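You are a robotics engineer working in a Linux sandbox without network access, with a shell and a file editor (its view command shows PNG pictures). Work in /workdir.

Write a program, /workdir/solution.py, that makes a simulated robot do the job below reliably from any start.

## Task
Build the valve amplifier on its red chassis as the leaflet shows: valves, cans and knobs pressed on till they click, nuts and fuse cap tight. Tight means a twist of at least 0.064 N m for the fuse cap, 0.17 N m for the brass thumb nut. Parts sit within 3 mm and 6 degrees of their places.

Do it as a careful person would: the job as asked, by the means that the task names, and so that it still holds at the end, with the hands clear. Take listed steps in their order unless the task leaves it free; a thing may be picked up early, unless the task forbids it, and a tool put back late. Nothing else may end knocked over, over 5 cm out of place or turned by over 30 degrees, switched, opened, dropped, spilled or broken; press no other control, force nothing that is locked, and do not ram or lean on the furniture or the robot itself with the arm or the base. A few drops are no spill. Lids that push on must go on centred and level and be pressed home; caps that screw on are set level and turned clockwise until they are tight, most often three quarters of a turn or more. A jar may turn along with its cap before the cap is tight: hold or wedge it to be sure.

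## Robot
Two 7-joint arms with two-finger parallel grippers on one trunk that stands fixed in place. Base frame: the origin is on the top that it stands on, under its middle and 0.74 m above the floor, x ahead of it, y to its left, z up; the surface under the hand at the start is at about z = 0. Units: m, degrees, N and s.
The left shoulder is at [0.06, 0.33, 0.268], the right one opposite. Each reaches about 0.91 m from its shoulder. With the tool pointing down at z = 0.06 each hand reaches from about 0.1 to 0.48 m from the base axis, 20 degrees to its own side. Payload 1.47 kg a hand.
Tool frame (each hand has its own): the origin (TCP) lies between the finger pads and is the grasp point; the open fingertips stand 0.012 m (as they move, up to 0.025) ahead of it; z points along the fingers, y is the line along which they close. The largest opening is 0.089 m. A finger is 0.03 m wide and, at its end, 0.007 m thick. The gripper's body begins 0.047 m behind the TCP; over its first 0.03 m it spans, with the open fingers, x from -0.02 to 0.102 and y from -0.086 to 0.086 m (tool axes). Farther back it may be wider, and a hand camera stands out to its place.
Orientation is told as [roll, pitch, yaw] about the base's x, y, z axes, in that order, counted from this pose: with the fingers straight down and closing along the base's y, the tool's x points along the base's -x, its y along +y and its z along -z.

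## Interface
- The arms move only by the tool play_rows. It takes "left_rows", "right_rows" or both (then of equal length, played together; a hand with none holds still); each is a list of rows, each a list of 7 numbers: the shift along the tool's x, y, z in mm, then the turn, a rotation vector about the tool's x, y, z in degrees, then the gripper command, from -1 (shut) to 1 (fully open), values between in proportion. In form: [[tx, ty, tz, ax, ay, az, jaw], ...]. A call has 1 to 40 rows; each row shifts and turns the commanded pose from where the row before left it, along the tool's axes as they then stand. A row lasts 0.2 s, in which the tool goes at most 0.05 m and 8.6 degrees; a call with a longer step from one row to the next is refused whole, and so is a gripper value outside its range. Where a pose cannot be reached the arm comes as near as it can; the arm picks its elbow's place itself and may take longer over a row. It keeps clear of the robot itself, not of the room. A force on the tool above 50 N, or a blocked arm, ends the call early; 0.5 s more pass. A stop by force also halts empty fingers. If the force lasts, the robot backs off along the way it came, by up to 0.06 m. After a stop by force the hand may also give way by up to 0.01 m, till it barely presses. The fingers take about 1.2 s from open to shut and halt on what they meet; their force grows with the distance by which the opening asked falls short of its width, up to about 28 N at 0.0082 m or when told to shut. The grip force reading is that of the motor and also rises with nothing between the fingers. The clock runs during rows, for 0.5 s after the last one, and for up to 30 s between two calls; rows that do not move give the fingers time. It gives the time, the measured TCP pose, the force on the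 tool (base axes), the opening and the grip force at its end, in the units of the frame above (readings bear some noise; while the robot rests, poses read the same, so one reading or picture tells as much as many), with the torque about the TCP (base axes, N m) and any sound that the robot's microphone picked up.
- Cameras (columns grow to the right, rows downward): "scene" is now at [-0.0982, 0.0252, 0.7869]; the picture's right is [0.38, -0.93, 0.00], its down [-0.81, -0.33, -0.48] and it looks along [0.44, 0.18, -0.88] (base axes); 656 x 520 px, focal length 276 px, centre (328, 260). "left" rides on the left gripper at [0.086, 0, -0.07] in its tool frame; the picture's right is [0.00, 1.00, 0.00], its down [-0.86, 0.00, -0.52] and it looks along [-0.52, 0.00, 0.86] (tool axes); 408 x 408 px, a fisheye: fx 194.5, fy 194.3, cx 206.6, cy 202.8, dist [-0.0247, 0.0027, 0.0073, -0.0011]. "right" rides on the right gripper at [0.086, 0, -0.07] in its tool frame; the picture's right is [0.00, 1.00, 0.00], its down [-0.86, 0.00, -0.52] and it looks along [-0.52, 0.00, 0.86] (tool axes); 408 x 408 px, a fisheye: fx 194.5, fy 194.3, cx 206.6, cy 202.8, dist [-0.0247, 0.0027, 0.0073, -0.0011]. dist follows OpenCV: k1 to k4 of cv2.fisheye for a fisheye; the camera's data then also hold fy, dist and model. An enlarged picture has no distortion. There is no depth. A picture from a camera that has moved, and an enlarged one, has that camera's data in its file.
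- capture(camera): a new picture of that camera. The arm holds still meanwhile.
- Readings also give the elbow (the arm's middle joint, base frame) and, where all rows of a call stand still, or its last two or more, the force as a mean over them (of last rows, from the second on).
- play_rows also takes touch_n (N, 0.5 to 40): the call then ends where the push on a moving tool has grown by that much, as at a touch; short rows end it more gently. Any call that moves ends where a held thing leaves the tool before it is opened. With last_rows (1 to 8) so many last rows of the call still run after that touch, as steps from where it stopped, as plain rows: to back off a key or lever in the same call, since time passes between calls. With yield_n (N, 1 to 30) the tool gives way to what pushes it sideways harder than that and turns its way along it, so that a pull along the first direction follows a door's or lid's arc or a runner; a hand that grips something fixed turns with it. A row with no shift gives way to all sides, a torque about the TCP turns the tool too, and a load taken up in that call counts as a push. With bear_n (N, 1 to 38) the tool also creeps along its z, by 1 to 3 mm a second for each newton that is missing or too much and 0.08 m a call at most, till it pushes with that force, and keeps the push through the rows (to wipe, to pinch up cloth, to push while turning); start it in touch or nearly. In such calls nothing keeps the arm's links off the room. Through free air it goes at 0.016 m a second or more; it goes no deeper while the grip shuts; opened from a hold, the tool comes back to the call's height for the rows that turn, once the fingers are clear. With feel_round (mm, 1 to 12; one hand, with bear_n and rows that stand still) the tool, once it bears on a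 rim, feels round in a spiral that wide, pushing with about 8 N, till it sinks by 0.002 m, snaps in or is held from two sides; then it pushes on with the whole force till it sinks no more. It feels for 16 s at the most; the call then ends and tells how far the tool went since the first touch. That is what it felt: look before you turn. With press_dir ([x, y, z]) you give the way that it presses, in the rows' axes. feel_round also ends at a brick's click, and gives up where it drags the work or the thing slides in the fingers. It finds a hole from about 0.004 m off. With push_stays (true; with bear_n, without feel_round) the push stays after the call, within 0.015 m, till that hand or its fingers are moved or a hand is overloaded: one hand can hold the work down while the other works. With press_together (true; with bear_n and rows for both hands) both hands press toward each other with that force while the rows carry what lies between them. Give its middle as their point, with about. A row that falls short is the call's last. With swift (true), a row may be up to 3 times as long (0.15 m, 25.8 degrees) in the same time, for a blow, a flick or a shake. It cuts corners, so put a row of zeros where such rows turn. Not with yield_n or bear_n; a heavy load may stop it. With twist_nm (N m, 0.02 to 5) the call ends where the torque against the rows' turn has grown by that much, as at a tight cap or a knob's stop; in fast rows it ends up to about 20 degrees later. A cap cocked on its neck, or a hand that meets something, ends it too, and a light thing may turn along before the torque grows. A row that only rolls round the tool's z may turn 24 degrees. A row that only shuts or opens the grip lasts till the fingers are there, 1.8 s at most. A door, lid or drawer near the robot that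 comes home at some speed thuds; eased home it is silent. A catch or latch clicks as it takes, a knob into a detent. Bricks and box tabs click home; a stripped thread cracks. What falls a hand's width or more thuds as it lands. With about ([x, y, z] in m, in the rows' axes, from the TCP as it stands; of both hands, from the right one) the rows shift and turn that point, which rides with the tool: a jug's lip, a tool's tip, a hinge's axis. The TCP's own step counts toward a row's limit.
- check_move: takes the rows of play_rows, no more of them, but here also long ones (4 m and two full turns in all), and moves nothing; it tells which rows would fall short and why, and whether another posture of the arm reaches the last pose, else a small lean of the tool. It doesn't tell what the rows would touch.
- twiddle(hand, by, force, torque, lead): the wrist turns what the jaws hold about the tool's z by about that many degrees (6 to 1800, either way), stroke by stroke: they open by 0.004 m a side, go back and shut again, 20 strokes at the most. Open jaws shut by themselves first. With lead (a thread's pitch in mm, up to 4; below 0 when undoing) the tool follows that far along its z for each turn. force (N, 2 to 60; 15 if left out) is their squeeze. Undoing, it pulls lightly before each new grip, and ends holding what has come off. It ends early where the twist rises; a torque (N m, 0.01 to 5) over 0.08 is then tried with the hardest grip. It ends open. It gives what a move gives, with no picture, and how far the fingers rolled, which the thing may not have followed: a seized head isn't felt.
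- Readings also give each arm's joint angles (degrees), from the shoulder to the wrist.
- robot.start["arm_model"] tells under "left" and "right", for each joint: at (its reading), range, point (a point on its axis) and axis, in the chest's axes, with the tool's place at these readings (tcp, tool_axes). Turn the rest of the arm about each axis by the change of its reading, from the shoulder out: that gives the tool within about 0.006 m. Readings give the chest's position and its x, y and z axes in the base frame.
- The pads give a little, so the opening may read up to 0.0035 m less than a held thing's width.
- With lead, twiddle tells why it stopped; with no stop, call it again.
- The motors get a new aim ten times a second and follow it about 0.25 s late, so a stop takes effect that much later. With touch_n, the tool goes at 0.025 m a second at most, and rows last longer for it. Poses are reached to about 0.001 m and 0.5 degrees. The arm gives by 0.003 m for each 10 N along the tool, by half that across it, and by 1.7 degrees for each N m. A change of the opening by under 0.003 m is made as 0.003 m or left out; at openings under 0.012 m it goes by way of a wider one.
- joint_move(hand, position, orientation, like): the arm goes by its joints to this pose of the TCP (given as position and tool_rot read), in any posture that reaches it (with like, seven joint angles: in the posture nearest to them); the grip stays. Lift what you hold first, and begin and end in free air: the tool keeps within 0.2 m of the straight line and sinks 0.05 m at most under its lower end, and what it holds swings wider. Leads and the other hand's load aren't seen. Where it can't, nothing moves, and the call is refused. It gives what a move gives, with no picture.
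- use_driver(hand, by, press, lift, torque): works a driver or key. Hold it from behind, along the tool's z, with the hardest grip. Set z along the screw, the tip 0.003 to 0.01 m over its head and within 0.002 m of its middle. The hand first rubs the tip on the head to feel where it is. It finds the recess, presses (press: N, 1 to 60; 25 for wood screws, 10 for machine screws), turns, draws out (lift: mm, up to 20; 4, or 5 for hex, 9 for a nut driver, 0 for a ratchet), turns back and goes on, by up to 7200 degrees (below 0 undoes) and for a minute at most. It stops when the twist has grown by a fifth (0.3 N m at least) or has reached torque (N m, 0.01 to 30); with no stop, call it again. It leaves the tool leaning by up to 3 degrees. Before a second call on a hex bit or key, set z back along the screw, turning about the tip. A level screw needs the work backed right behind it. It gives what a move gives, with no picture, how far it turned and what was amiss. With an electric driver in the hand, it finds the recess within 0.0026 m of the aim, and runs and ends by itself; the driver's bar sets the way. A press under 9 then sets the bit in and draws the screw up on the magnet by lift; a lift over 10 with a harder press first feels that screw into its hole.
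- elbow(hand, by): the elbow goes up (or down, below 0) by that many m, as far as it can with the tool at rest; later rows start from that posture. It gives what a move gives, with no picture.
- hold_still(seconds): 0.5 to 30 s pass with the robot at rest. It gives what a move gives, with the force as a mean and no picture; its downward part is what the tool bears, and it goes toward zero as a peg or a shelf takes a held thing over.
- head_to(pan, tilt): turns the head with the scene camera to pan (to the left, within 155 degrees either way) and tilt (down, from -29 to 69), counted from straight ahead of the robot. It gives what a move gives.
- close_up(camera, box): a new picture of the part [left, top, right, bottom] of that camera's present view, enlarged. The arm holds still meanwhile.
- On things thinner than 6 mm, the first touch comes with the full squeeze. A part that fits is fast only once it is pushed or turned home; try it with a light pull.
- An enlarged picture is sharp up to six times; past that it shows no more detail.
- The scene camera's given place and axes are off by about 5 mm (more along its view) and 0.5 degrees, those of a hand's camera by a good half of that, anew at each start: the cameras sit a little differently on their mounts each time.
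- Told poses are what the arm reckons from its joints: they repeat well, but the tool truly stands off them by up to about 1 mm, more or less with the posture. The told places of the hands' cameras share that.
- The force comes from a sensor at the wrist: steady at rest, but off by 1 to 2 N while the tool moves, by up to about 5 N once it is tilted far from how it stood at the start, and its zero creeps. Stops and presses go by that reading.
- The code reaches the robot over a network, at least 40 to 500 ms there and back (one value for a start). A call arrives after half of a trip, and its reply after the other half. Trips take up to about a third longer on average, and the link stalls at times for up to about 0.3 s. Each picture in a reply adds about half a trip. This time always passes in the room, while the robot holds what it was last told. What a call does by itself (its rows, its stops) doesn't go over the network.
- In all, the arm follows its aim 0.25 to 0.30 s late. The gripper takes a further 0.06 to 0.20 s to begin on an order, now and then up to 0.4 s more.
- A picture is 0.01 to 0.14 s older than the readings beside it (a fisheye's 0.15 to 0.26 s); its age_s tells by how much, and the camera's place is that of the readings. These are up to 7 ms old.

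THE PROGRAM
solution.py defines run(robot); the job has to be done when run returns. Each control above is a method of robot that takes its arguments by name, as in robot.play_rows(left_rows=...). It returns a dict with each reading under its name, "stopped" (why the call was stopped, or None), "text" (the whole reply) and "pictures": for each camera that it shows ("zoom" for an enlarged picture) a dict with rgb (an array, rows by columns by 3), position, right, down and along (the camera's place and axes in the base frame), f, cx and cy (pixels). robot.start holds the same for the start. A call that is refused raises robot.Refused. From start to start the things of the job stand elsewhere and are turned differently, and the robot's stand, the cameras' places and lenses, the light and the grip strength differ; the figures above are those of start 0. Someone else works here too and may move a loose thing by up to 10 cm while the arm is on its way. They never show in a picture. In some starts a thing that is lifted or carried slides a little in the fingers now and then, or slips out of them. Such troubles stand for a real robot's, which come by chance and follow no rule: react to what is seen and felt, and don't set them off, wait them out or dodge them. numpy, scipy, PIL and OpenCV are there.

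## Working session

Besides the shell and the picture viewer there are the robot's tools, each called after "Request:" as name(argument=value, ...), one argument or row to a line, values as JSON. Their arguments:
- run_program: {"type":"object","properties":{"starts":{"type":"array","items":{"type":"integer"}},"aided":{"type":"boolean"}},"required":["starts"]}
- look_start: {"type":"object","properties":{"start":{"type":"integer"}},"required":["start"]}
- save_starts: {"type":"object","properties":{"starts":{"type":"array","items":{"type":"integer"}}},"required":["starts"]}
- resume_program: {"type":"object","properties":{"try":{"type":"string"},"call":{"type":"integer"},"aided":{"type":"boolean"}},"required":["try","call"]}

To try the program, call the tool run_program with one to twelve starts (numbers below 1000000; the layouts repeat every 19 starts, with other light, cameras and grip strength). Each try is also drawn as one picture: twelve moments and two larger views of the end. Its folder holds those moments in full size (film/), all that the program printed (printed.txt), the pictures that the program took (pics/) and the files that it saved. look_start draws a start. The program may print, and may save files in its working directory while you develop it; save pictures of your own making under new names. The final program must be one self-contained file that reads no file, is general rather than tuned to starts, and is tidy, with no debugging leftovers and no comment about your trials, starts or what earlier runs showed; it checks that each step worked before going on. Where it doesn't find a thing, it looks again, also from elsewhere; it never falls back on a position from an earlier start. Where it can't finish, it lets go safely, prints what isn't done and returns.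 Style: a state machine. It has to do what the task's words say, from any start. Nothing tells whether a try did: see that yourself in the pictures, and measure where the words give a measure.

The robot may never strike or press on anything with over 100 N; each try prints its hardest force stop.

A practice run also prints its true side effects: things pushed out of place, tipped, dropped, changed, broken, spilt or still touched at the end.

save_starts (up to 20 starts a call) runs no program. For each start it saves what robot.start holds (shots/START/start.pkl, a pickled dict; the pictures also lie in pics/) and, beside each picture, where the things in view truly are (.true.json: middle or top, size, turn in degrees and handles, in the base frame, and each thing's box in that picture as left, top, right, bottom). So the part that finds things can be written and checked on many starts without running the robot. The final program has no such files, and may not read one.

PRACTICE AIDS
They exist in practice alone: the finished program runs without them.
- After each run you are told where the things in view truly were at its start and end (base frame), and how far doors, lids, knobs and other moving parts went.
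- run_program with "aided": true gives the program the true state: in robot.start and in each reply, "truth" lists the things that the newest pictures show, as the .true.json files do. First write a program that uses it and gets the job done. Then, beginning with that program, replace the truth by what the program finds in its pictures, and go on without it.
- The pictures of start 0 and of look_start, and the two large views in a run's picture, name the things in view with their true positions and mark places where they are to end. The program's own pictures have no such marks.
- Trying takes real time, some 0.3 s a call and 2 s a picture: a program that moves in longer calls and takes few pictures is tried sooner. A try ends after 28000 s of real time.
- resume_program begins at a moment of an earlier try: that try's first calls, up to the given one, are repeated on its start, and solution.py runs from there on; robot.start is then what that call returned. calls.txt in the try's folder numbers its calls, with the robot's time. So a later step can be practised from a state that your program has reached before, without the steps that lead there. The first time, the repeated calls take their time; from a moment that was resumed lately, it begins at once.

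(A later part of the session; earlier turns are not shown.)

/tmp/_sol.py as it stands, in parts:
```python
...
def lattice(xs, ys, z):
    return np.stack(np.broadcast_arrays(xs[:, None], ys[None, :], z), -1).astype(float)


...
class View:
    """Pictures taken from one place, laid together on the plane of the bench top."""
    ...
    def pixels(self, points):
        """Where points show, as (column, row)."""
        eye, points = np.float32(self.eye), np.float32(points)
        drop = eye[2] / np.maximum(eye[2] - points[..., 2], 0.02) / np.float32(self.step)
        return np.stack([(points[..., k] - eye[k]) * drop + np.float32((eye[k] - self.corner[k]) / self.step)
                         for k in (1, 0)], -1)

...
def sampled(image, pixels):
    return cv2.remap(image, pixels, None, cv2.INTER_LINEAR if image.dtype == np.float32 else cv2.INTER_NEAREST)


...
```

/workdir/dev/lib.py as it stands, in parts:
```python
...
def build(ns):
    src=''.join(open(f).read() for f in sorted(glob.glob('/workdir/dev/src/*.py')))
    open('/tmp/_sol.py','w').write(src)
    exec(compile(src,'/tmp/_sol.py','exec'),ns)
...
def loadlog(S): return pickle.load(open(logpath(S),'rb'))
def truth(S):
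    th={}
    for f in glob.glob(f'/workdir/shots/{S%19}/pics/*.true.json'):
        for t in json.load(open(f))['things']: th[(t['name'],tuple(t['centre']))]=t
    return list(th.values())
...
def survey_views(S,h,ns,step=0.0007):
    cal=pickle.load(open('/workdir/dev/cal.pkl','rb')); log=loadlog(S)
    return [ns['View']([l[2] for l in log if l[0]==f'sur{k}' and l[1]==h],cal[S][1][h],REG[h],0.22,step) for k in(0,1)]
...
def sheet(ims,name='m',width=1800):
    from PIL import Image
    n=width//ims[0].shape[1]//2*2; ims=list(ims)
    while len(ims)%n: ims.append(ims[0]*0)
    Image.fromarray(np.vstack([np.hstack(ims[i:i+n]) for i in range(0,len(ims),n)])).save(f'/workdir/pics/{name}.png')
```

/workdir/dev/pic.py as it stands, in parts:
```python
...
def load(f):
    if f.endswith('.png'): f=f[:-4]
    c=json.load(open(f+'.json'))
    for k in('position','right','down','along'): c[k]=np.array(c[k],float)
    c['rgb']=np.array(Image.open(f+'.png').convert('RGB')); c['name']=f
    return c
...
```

View /workdir/pics/m.png

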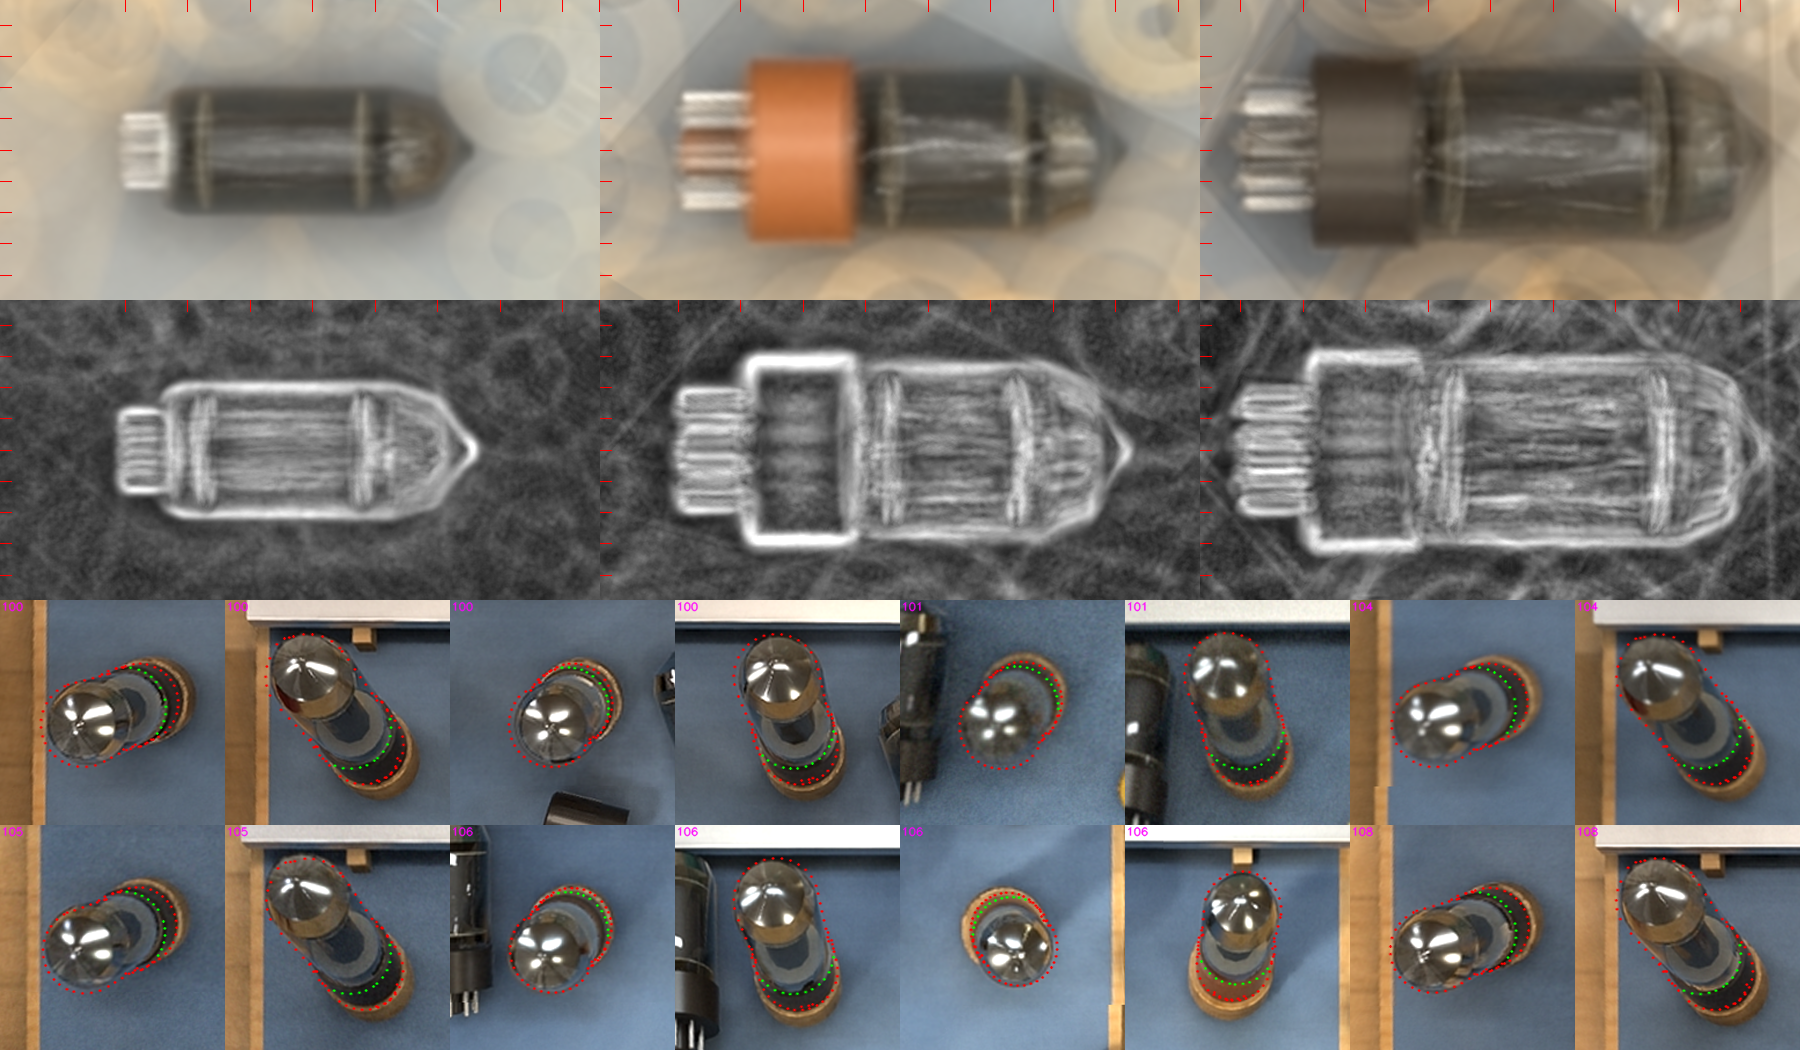

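```bash
cd /workdir/dev && cat > v4.py <<'E'
from lib import *
build(globals()); G=globals()
cal=pickle.load(open('cal.pkl','rb')); ims=[]
for S in(100,101,102,103,105,108,110,111,112,114,116,118):
    log=loadlog(S); v=View([l[2] for l in log if l[0]=='wide'],cal[S][1]['right'],(0.38,0.2),0.36,0.0016)
    im=np.clip(v.colours*v.seen[...,None],0,255).astype(np.uint8)[::-1,::-1].copy(); cv2.putText(im,str(S),(2,14),0,.5,(255,0,255)); ims.append(im)
sheet(ims,width=1810)
E
python3 v4.py; grep -h -A0 leaflet ../shots/*/pics/*.true.json | head -3; python3 - <<'E'
import sys; sys.path.insert(0,'/workdir/dev')
from lib import *
for S in range(19):
    for t in truth(S):
        if 'leaflet' in t['name']: print(S,t)
E
```

```text
{"time_s": 0.0, "things": [{"name": "amplifier chassis", "centre": [0.299, 0.256, 0.077], "size": [0.27, 0.17, 0.153], "yaw": -7.0, "tilt": 0, "foot_top_z": [0.0, 0.153], "box": [23, 178, 96, 285]}, {"name": "valve guard", "centre": [0.375, -0.07, 0.02], "size": [0.26, 0.038, 0.006], "yaw": -90.0, "tilt": 0, "foot_top_z": [0.017, 0.023], "box": [17, 228, 39, 240]}, {"name": "small valve", "centre": [0.303, 0.444, 0.02], "size": [0.021, 0.021, 0.056], "yaw": 67.0, "tilt": 90, "foot_top_z": [0.009, 0.031], "box": [103, 219, 111, 235]}, {"name": "screening can", "centre": [0.122, 0.425, 0.014], "size": [0.029, 0.028, 0.063], "yaw": 4.0, "tilt": 90, "foot_top_z": [-0.004, 0.032], "box": [73, 160, 99, 175]}, {"name": "power valve", "centre": [0.305, 0.01, 0.053], "size": [0.032, 0.032, 0.083], "yaw": -90.0, "tilt": 0, "foot_top_z": [0.011, 0.094], "box": [15, 217, 26, 233]}, {"name": "small valve", "centre": [0.26, 0.58, 0.019], "size": [0.021, 0.021, 0.056], "yaw": -48.0, "tilt": 90, "foot_top_z": [0.007, 0.032], "box": [139, 208, 156, 224]}, {"name": "screening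 can", "centre": [0.418, 0.462, 0.023], "size": [0.029, 0.028, 0.063], "yaw": -102.0, "tilt": 90, "foot_top_z": [0.009, 0.037]}, {"name": "power valve", "centre": [0.305, -0.07, 0.053], "size": [0.032, 0.032, 0.083], "yaw": -90.0, "tilt": 0, "foot_top_z": [0.011, 0.094]}, {"name": "rectifier valve", "centre": [0.27, -0.284, 0.015], "size": [0.03, 0.03, 0.071], "yaw": -52.0, "tilt": 92, "foot_top_z": [-0.007, 0.036]}, {"name": "cream knob", "centre": [0.342, 0.607, 0.01], "size": [0.023, 0.023, 0.019], "yaw": 40.0, "tilt": 0, "foot_top_z": [0.0, 0.019], "box": [159, 232, 167, 242]}, {"name": "cream knob", "centre": [0.356, 0.402, 0.019], "size": [0.023, 0.023, 0.019], "yaw": -30.0, "tilt": 0, "foot_top_z": [0.009, 0.028], "box": [96, 235, 106, 244]}, {"name": "cream knob", "centre": [0.332, 0.495, 0.019], "size": [0.023, 0.023, 0.019], "yaw": 111.0, "tilt": 0, "foot_top_z": [0.009, 0.028]}, {"name": "fuse cap", "centre": [0.23, -0.045, 0.025], "size": [0.023, 0.023, 0.032], "yaw": -90.0, "tilt": 0, "foot_top_z": [0.009, 0.041], "box": [7, 200, 13, 208]}, {"name": "brass thumb nut", "centre": [0.191, -0.102, 0.016], "size": [0.024, 0.024, 0.014], "yaw": -32.0, "tilt": 0, "foot_top_z": [0.009, 0.023]}, {"name": "brass thumb nut", "centre": [0.25, -0.112, 0.016], "size": [0.024, 0.024, 0.014], "yaw": -163.0, "tilt": 0, "foot_top_z": [0.009, 0.023]}, {"name": "amplifier leaflet", "centre": [0.582, 0.189, 0.133], "size": [0.42, 0.193, 0.265], "yaw": -91.0, "tilt": 0, "foot_top_z": [0.0, 0.265], "box": [14, 244, 117, 346]}]}
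--
{"time_s": 0.0, "things": [{"name": "amplifier chassis", "centre": [0.299, 0.256, 0.077], "size": [0.27, 0.17, 0.153], "yaw": -7.0, "tilt": 0, "foot_top_z": [0.0, 0.153], "box": [231, 20, 373, 187]}, {"name": "valve guard", "centre": [0.375, -0.07, 0.02], "size": [0.26, 0.038, 0.006], "yaw": -90.0, "tilt": 0, "foot_top_z": [0.017, 0.023], "box": [86, 126, 199, 152]}, {"name": "small valve", "centre": [0.303, 0.444, 0.02], "size": [0.021, 0.021, 0.056], "yaw": 67.0, "tilt": 90, "foot_top_z": [0.009, 0.031], "box": [344, 109, 364, 135]}, {"name": "screening can", "centre": [0.122, 0.425, 0.014], "size": [0.029, 0.028, 0.063], "yaw": 4.0, "tilt": 90, "foot_top_z": [-0.004, 0.032], "box": [334, 39, 371, 68]}, {"name": "power valve", "centre": [0.305, 0.01, 0.053], "size": [0.032, 0.032, 0.083], "yaw": -90.0, "tilt": 0, "foot_top_z": [0.011, 0.094], "box": [159, 95, 182, 113]}, {"name": "small valve", "centre": [0.26, 0.58, 0.019], "size": [0.021, 0.021, 0.056], "yaw": -48.0, "tilt": 90, "foot_top_z": [0.007, 0.032], "box": [381, 108, 393, 129]}, {"name": "screening can", "centre": [0.418, 0.462, 0.023], "size": [0.029, 0.028, 0.063], "yaw": -102.0, "tilt": 90, "foot_top_z": [0.009, 0.037], "box": [341, 151, 362, 179]}, {"name": "power valve", "centre": [0.305, -0.07, 0.053], "size": [0.032, 0.032, 0.083], "yaw": -90.0, "tilt": 0, "foot_top_z": [0.011, 0.094], "box": [116, 97, 144, 118]}, {"name": "rectifier valve", "centre": [0.27, -0.284, 0.015], "size": [0.03, 0.03, 0.071], "yaw": -52.0, "tilt": 92, "foot_top_z": [-0.007, 0.036], "box": [44, 89, 76, 124]}, {"name": "cream knob", "centre": [0.342, 0.607, 0.01], "size": [0.023, 0.023, 0.019], "yaw": 40.0, "tilt": 0, "foot_top_z": [0.0, 0.019], "box": [380, 140, 389, 150]}, {"name": "cream knob", "centre": [0.356, 0.402, 0.019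], "size": [0.023, 0.023, 0.019], "yaw": -30.0, "tilt": 0, "foot_top_z": [0.009, 0.028], "box": [333, 133, 345, 145]}, {"name": "cream knob", "centre": [0.332, 0.495, 0.019], "size": [0.023, 0.023, 0.019], "yaw": 111.0, "tilt": 0, "foot_top_z": [0.009, 0.028], "box": [358, 130, 370, 142]}, {"name": "fuse cap", "centre": [0.23, -0.045, 0.025], "size": [0.023, 0.023, 0.032], "yaw": -90.0, "tilt": 0, "foot_top_z": [0.009, 0.041], "box": [136, 63, 155, 78]}, {"name": "brass thumb nut", "centre": [0.191, -0.102, 0.016], "size": [0.024, 0.024, 0.014], "yaw": -32.0, "tilt": 0, "foot_top_z": [0.009, 0.023], "box": [113, 51, 130, 66]}, {"name": "brass thumb nut", "centre": [0.25, -0.112, 0.016], "size": [0.024, 0.024, 0.014], "yaw": -163.0, "tilt": 0, "foot_top_z": [0.009, 0.023], "box": [110, 77, 125, 91]}, {"name": "amplifier leaflet", "centre": [0.582, 0.189, 0.133], "size": [0.42, 0.193, 0.265], "yaw": -91.0, "tilt": 0, "foot_top_z": [0.0, 0.265], "box": [146, 180, 361, 316]}]}
6 {'name': 'amplifier leaflet', 'centre': [0.578, 0.193, 0.133], 'size': [0.42, 0.193, 0.265], 'yaw': -87.0, 'tilt': 0, 'foot_top_z': [0.0, 0.265], 'box': [21, 240, 126, 341]}
17 {'name': 'amplifier leaflet', 'centre': [0.582, 0.189, 0.133], 'size': [0.42, 0.193, 0.265], 'yaw': -91.0, 'tilt': 0, 'foot_top_z': [0.0, 0.265], 'box': [14, 244, 117, 346]}
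```

View /workdir/pics/m.png

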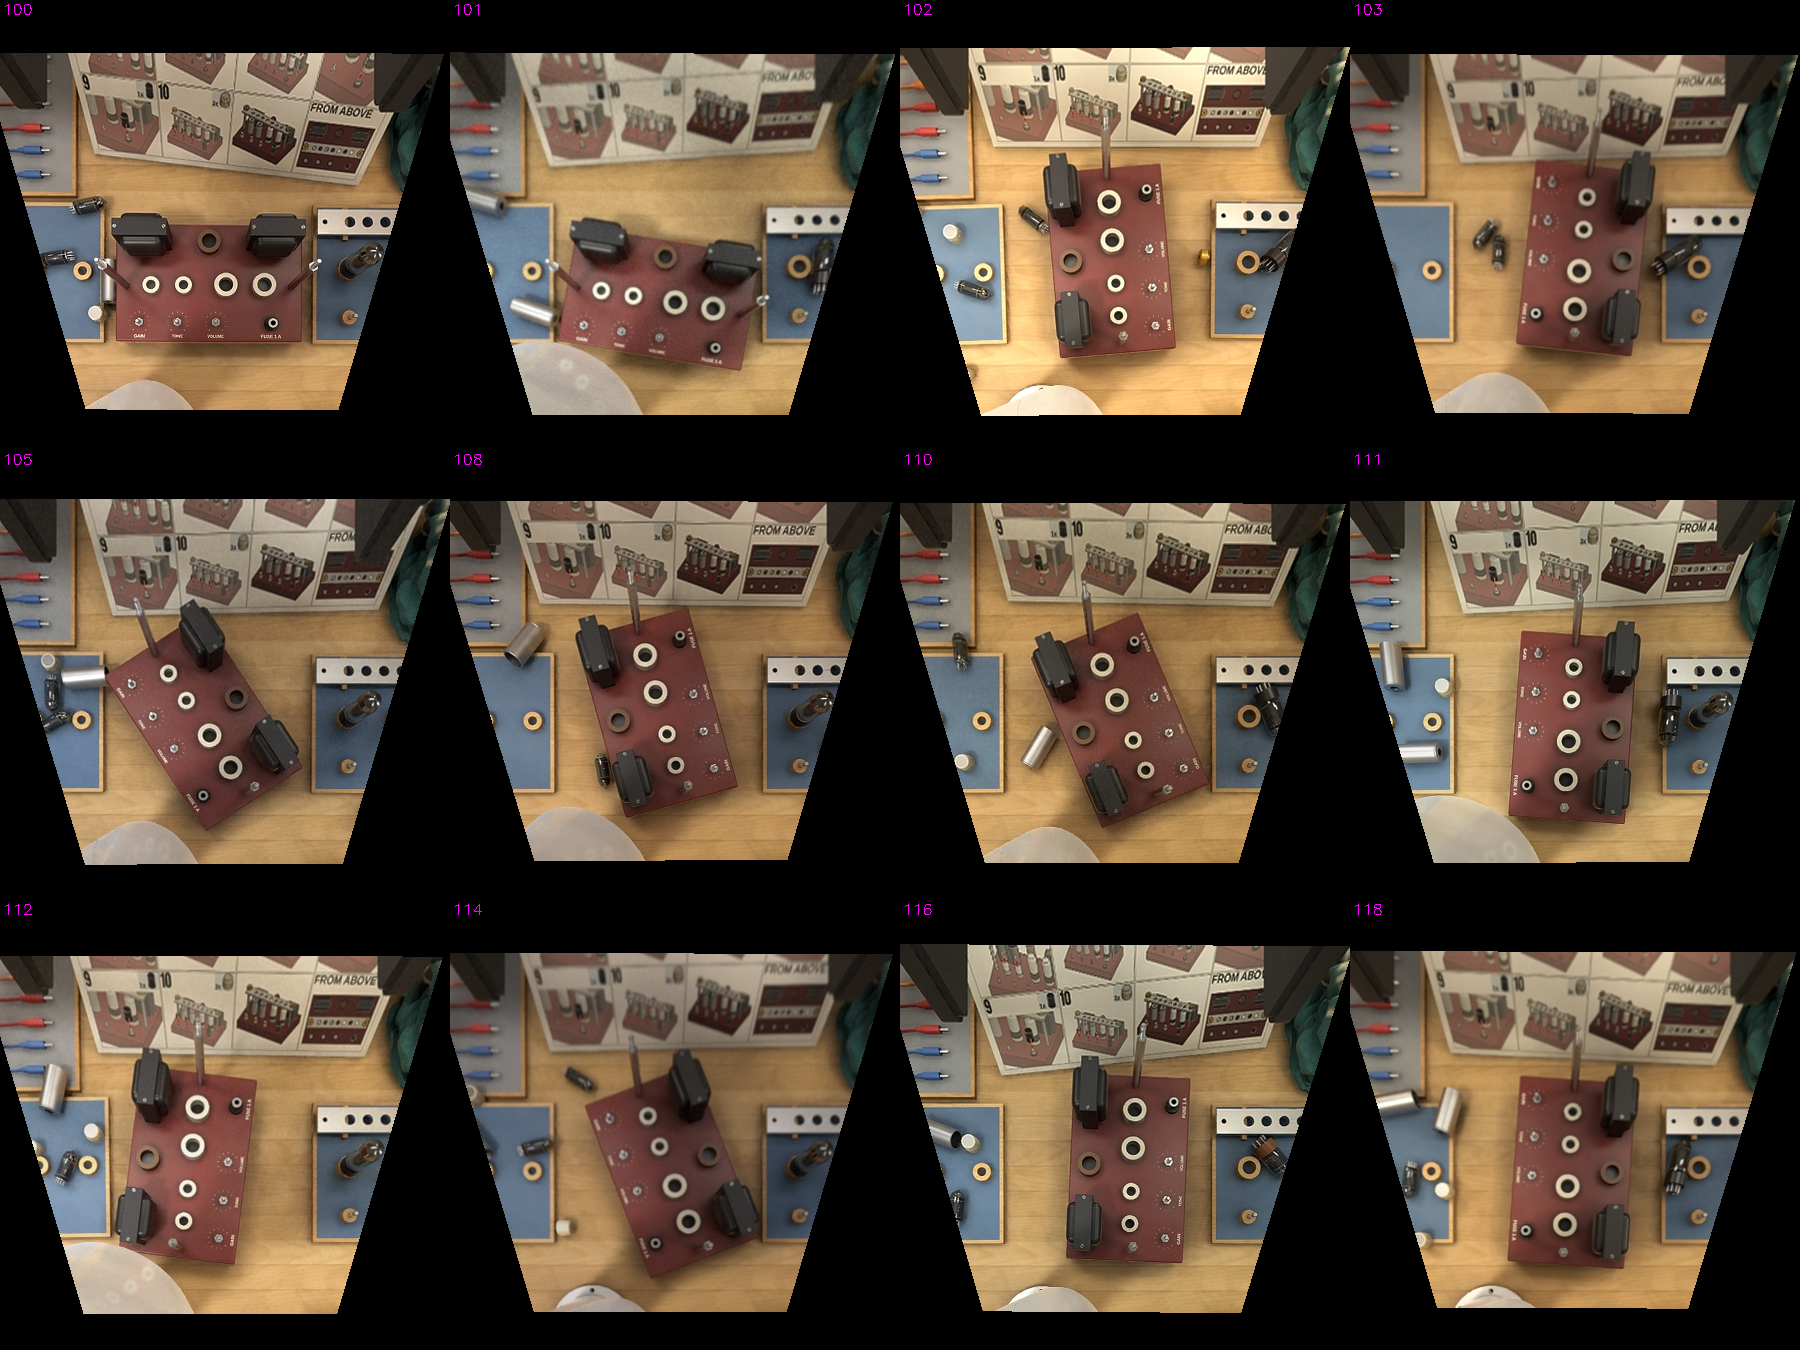

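```bash
cd /workdir/dev && cat > a2.py <<'E'
from lib import *
build(globals()); G=globals()
from PIL import Image
# nominal-board layouts: average at two heights
rows=[]
for h,C in(('right',(0.30,-0.07)),('left',(0.30,0.495))):
    acc={z:[] for z in(0.009,0.022)}
    for S in(100,101,103,104,105,108,110,111,112,113,114,116,117,118):
        for v in survey_views(S,h,G,0.0005):
            for z in acc:
                P=lattice(C[0]-np.arange(-.135,.135,.0003)[:900],C[1]-np.arange(-.135,.135,.0003)[:900],z)
                acc[z].append(sampled(v.colours,v.pixels(P))/np.exp(v.wood[0]-5.05))
    ims=[np.clip(np.median(a,0),0,255).astype(np.uint8) for a in acc.values()]
    for im in ims:
        for k in range(-130,131,10): 
            j=int(round(450+k/.3)); n=20 if k%50==0 else 8; im[j,:n]=im[:n,j]=(255,0,0)
    rows.append(np.hstack(ims)); np.save(f'/tmp/board_{h}.npy',np.array(ims))
Image.fromarray(np.vstack(rows)).save('../pics/m.png')
E
python3 a2.py
```

```text
(no output)
```

View /workdir/pics/m.png

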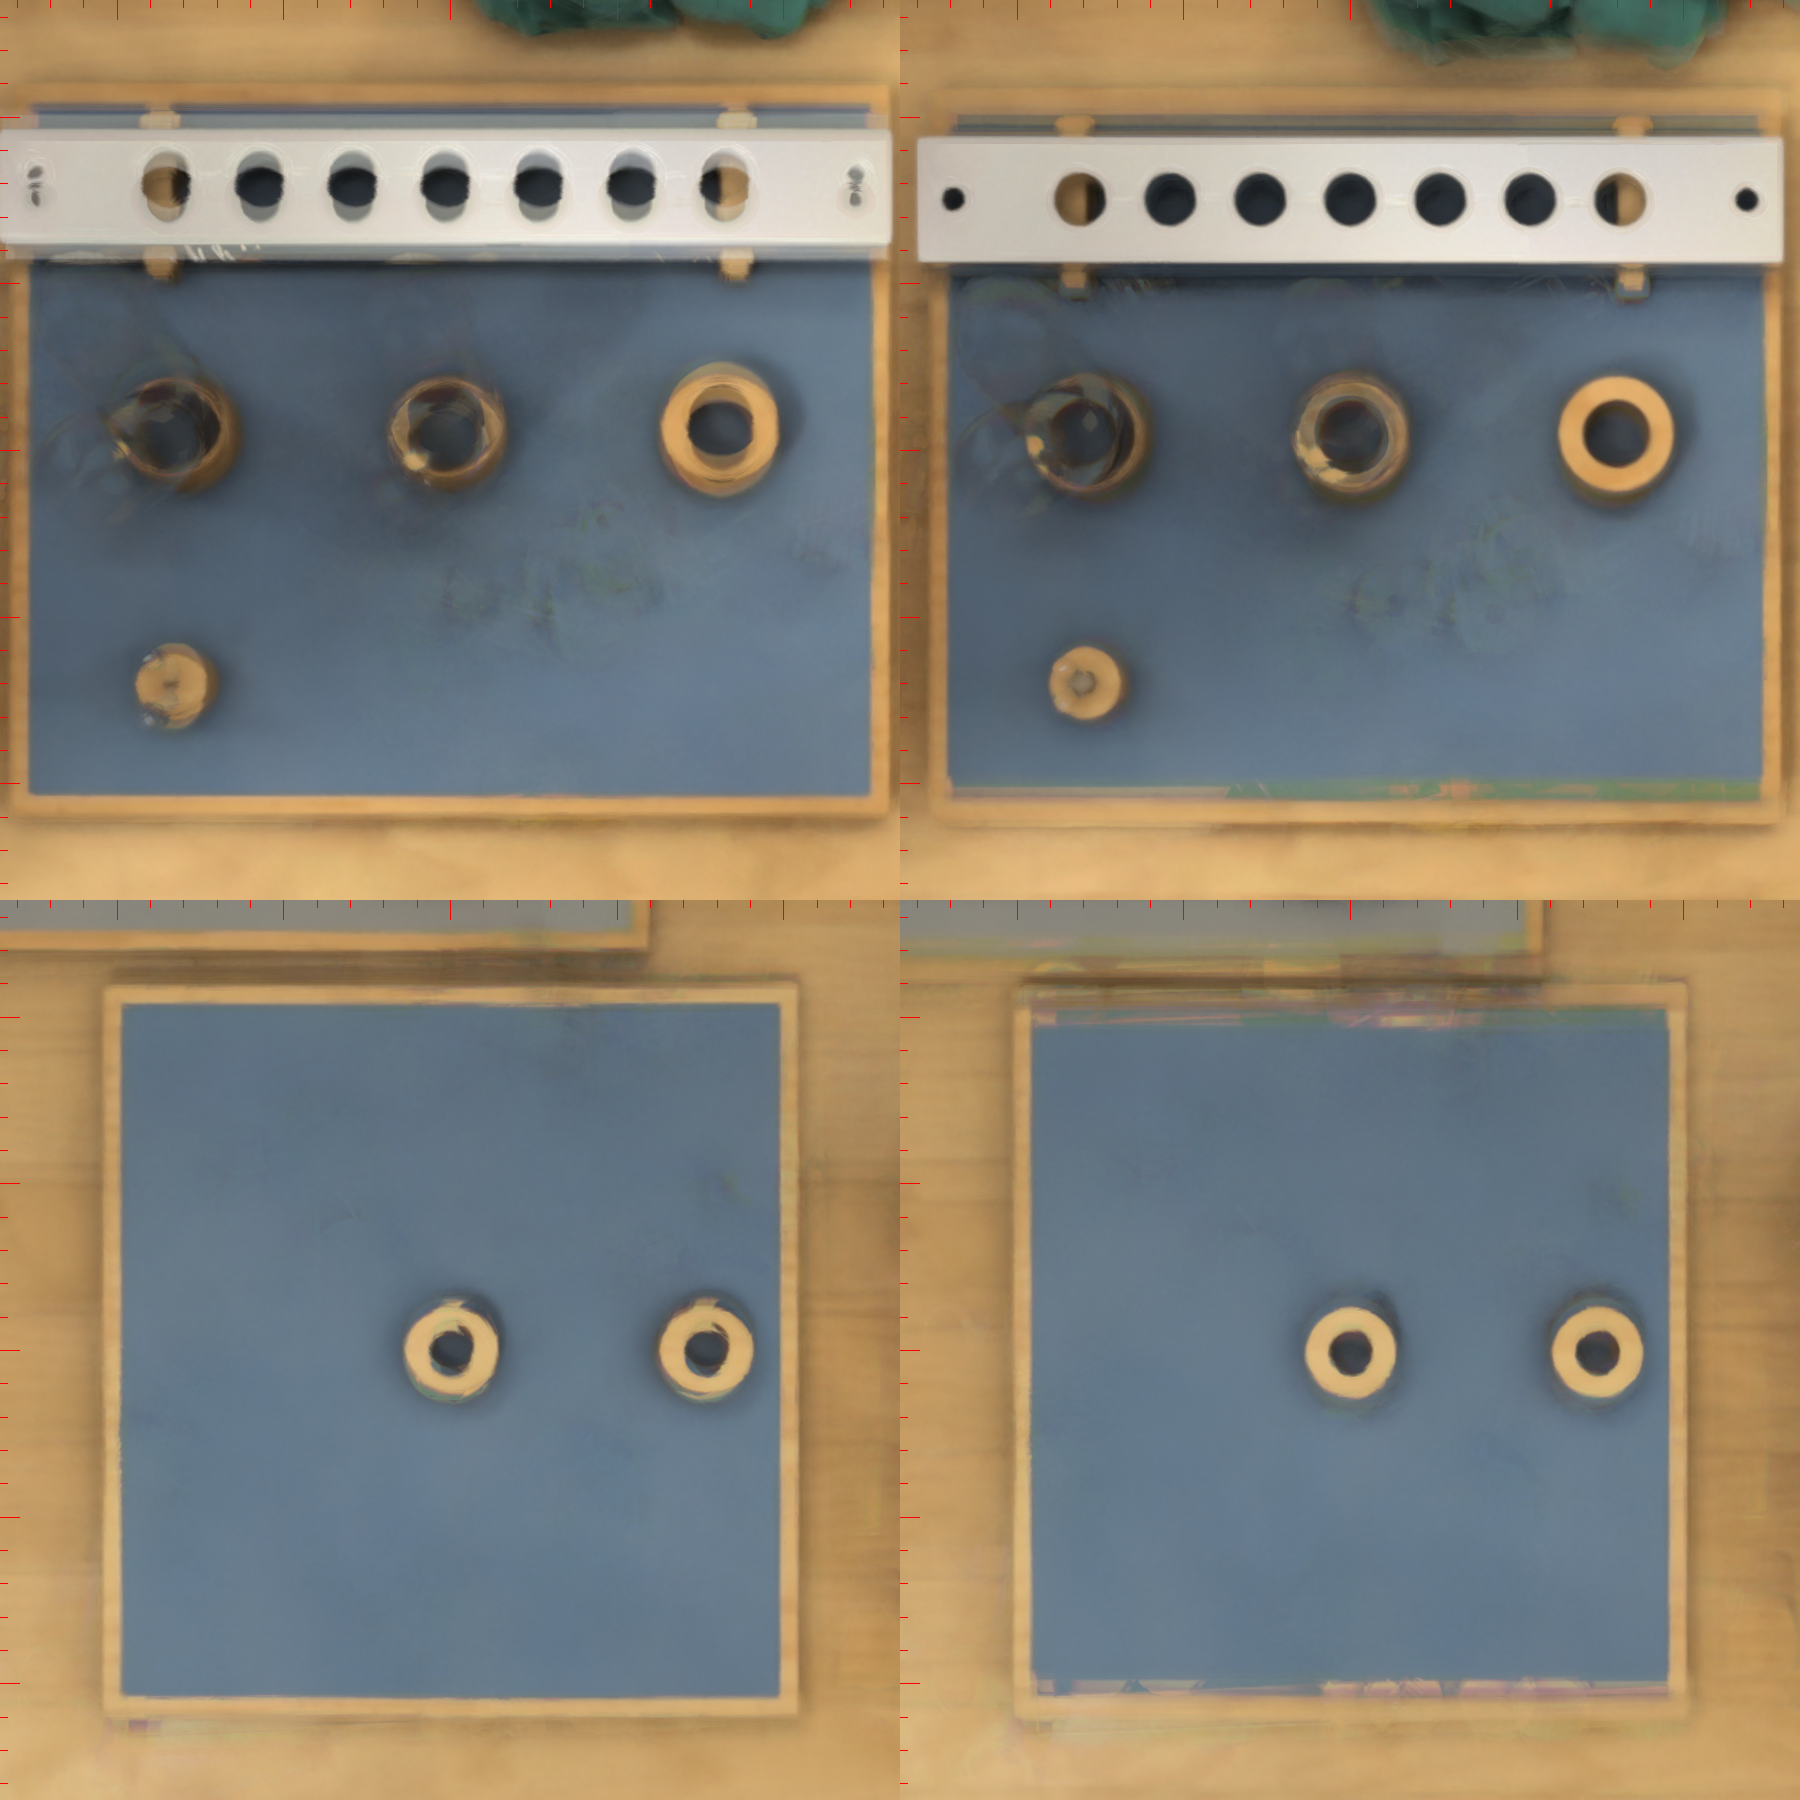

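```bash
cd /workdir; ls -la . dev dev/src; wc -l dev/src/*
```

```text
.:
total 68
drwxr-xr-x  7 agent agent  4096 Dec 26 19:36 .
drwxr-xr-x 22 root  root   4096 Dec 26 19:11 ..
drwxr-xr-x  3 agent agent  4096 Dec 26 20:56 dev
drwxr-xr-x  2 agent agent  4096 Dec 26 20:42 pics
drwxr-xr-x 52 agent agent  4096 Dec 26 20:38 runs
drwxr-xr-x 24 agent agent  4096 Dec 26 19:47 shots
-rw-r--r--  1 agent agent 34407 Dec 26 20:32 solution.py
drwxr-xr-x  3 agent agent  4096 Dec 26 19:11 start0

dev:
total 176
drwxr-xr-x 3 agent agent 4096 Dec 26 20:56 .
drwxr-xr-x 7 agent agent 4096 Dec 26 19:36 ..
-rw-r--r-- 1 agent agent 1448 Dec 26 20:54 a1.py
-rw-r--r-- 1 agent agent  912 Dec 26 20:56 a2.py
-rw-r--r-- 1 agent agent 5055 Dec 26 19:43 base.py
-rw-r--r-- 1 agent agent  800 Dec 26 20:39 c1.py
-rw-r--r-- 1 agent agent  840 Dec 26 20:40 c2.py
-rw-r--r-- 1 agent agent  802 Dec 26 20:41 c3.py
-rw-r--r-- 1 agent agent 4457 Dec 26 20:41 cal.pkl
-rw-r--r-- 1 agent agent  569 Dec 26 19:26 e1.py
-rw-r--r-- 1 agent agent 1484 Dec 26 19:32 e2.py
-rw-r--r-- 1 agent agent 2035 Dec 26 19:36 e3.py
-rw-r--r-- 1 agent agent 4019 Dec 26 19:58 e4.py
-rw-r--r-- 1 agent agent 2595 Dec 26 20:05 e5.py
-rw-r--r-- 1 agent agent 2462 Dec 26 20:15 e6.py
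-rw-r--r-- 1 agent agent  600 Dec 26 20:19 e7.py
-rw-r--r-- 1 agent agent 1142 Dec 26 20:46 f1.py
-rw-r--r-- 1 agent agent  359 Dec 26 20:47 f2.py
-rw-r--r-- 1 agent agent  766 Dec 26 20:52 f3.py
-rw-r--r-- 1 agent agent 1406 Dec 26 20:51 f4.py
-rw-r--r-- 1 agent agent  658 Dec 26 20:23 g2.py
-rw-r--r-- 1 agent agent 3259 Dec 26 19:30 geo1.py
-rw-r--r-- 1 agent agent 1271 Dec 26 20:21 gp.py
-rw-r--r-- 1 agent agent 1207 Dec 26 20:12 k0.py
-rw-r--r-- 1 agent agent 1182 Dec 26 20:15 k1.py
-rw-r--r-- 1 agent agent 2674 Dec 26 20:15 kin.py
-rw-r--r-- 1 agent agent 2194 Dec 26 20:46 lib.py
-rw-r--r-- 1 agent agent  159 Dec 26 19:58 log.sh
-rw-r--r-- 1 agent agent  613 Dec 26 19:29 mont.py
-rw-r--r-- 1 agent agent 1132 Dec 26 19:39 pic.py
-rw-r--r-- 1 agent agent  723 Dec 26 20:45 s1.py
-rw-r--r-- 1 agent agent 2274 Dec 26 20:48 s2.py
drwxr-xr-x 2 agent agent 4096 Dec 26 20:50 src
-rw-r--r-- 1 agent agent  815 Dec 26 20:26 t1.py
-rw-r--r-- 1 agent agent  726 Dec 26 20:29 t2.py
-rw-r--r-- 1 agent agent 2258 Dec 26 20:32 t_survey.py
-rw-r--r-- 1 agent agent  827 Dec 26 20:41 v1.py
-rw-r--r-- 1 agent agent  258 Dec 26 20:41 v2.py
-rw-r--r-- 1 agent agent 1112 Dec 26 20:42 v3.py
-rw-r--r-- 1 agent agent  429 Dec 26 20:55 v4.py
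-rw-r--r-- 1 agent agent 1600 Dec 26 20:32 wrap.py
-rw-r--r-- 1 agent agent 3287 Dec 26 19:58 x.py

dev/src:
total 68
drwxr-xr-x 2 agent agent  4096 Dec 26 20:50 .
drwxr-xr-x 3 agent agent  4096 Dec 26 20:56 ..
-rw-r--r-- 1 agent agent  4163 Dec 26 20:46 00_head.py
-rw-r--r-- 1 agent agent 11560 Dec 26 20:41 10_robot.py
-rw-r--r-- 1 agent agent  7078 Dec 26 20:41 20_chassis.py
-rw-r--r-- 1 agent agent  6963 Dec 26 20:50 30_parts.py
-rw-r--r-- 1 agent agent  8261 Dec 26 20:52 35_vision.py
-rw-r--r-- 1 agent agent  8318 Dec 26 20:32 50_motion.py
  124 dev/src/00_head.py
  255 dev/src/10_robot.py
  139 dev/src/20_chassis.py
  126 dev/src/30_parts.py
  150 dev/src/35_vision.py
  162 dev/src/50_motion.py
  956 total
```

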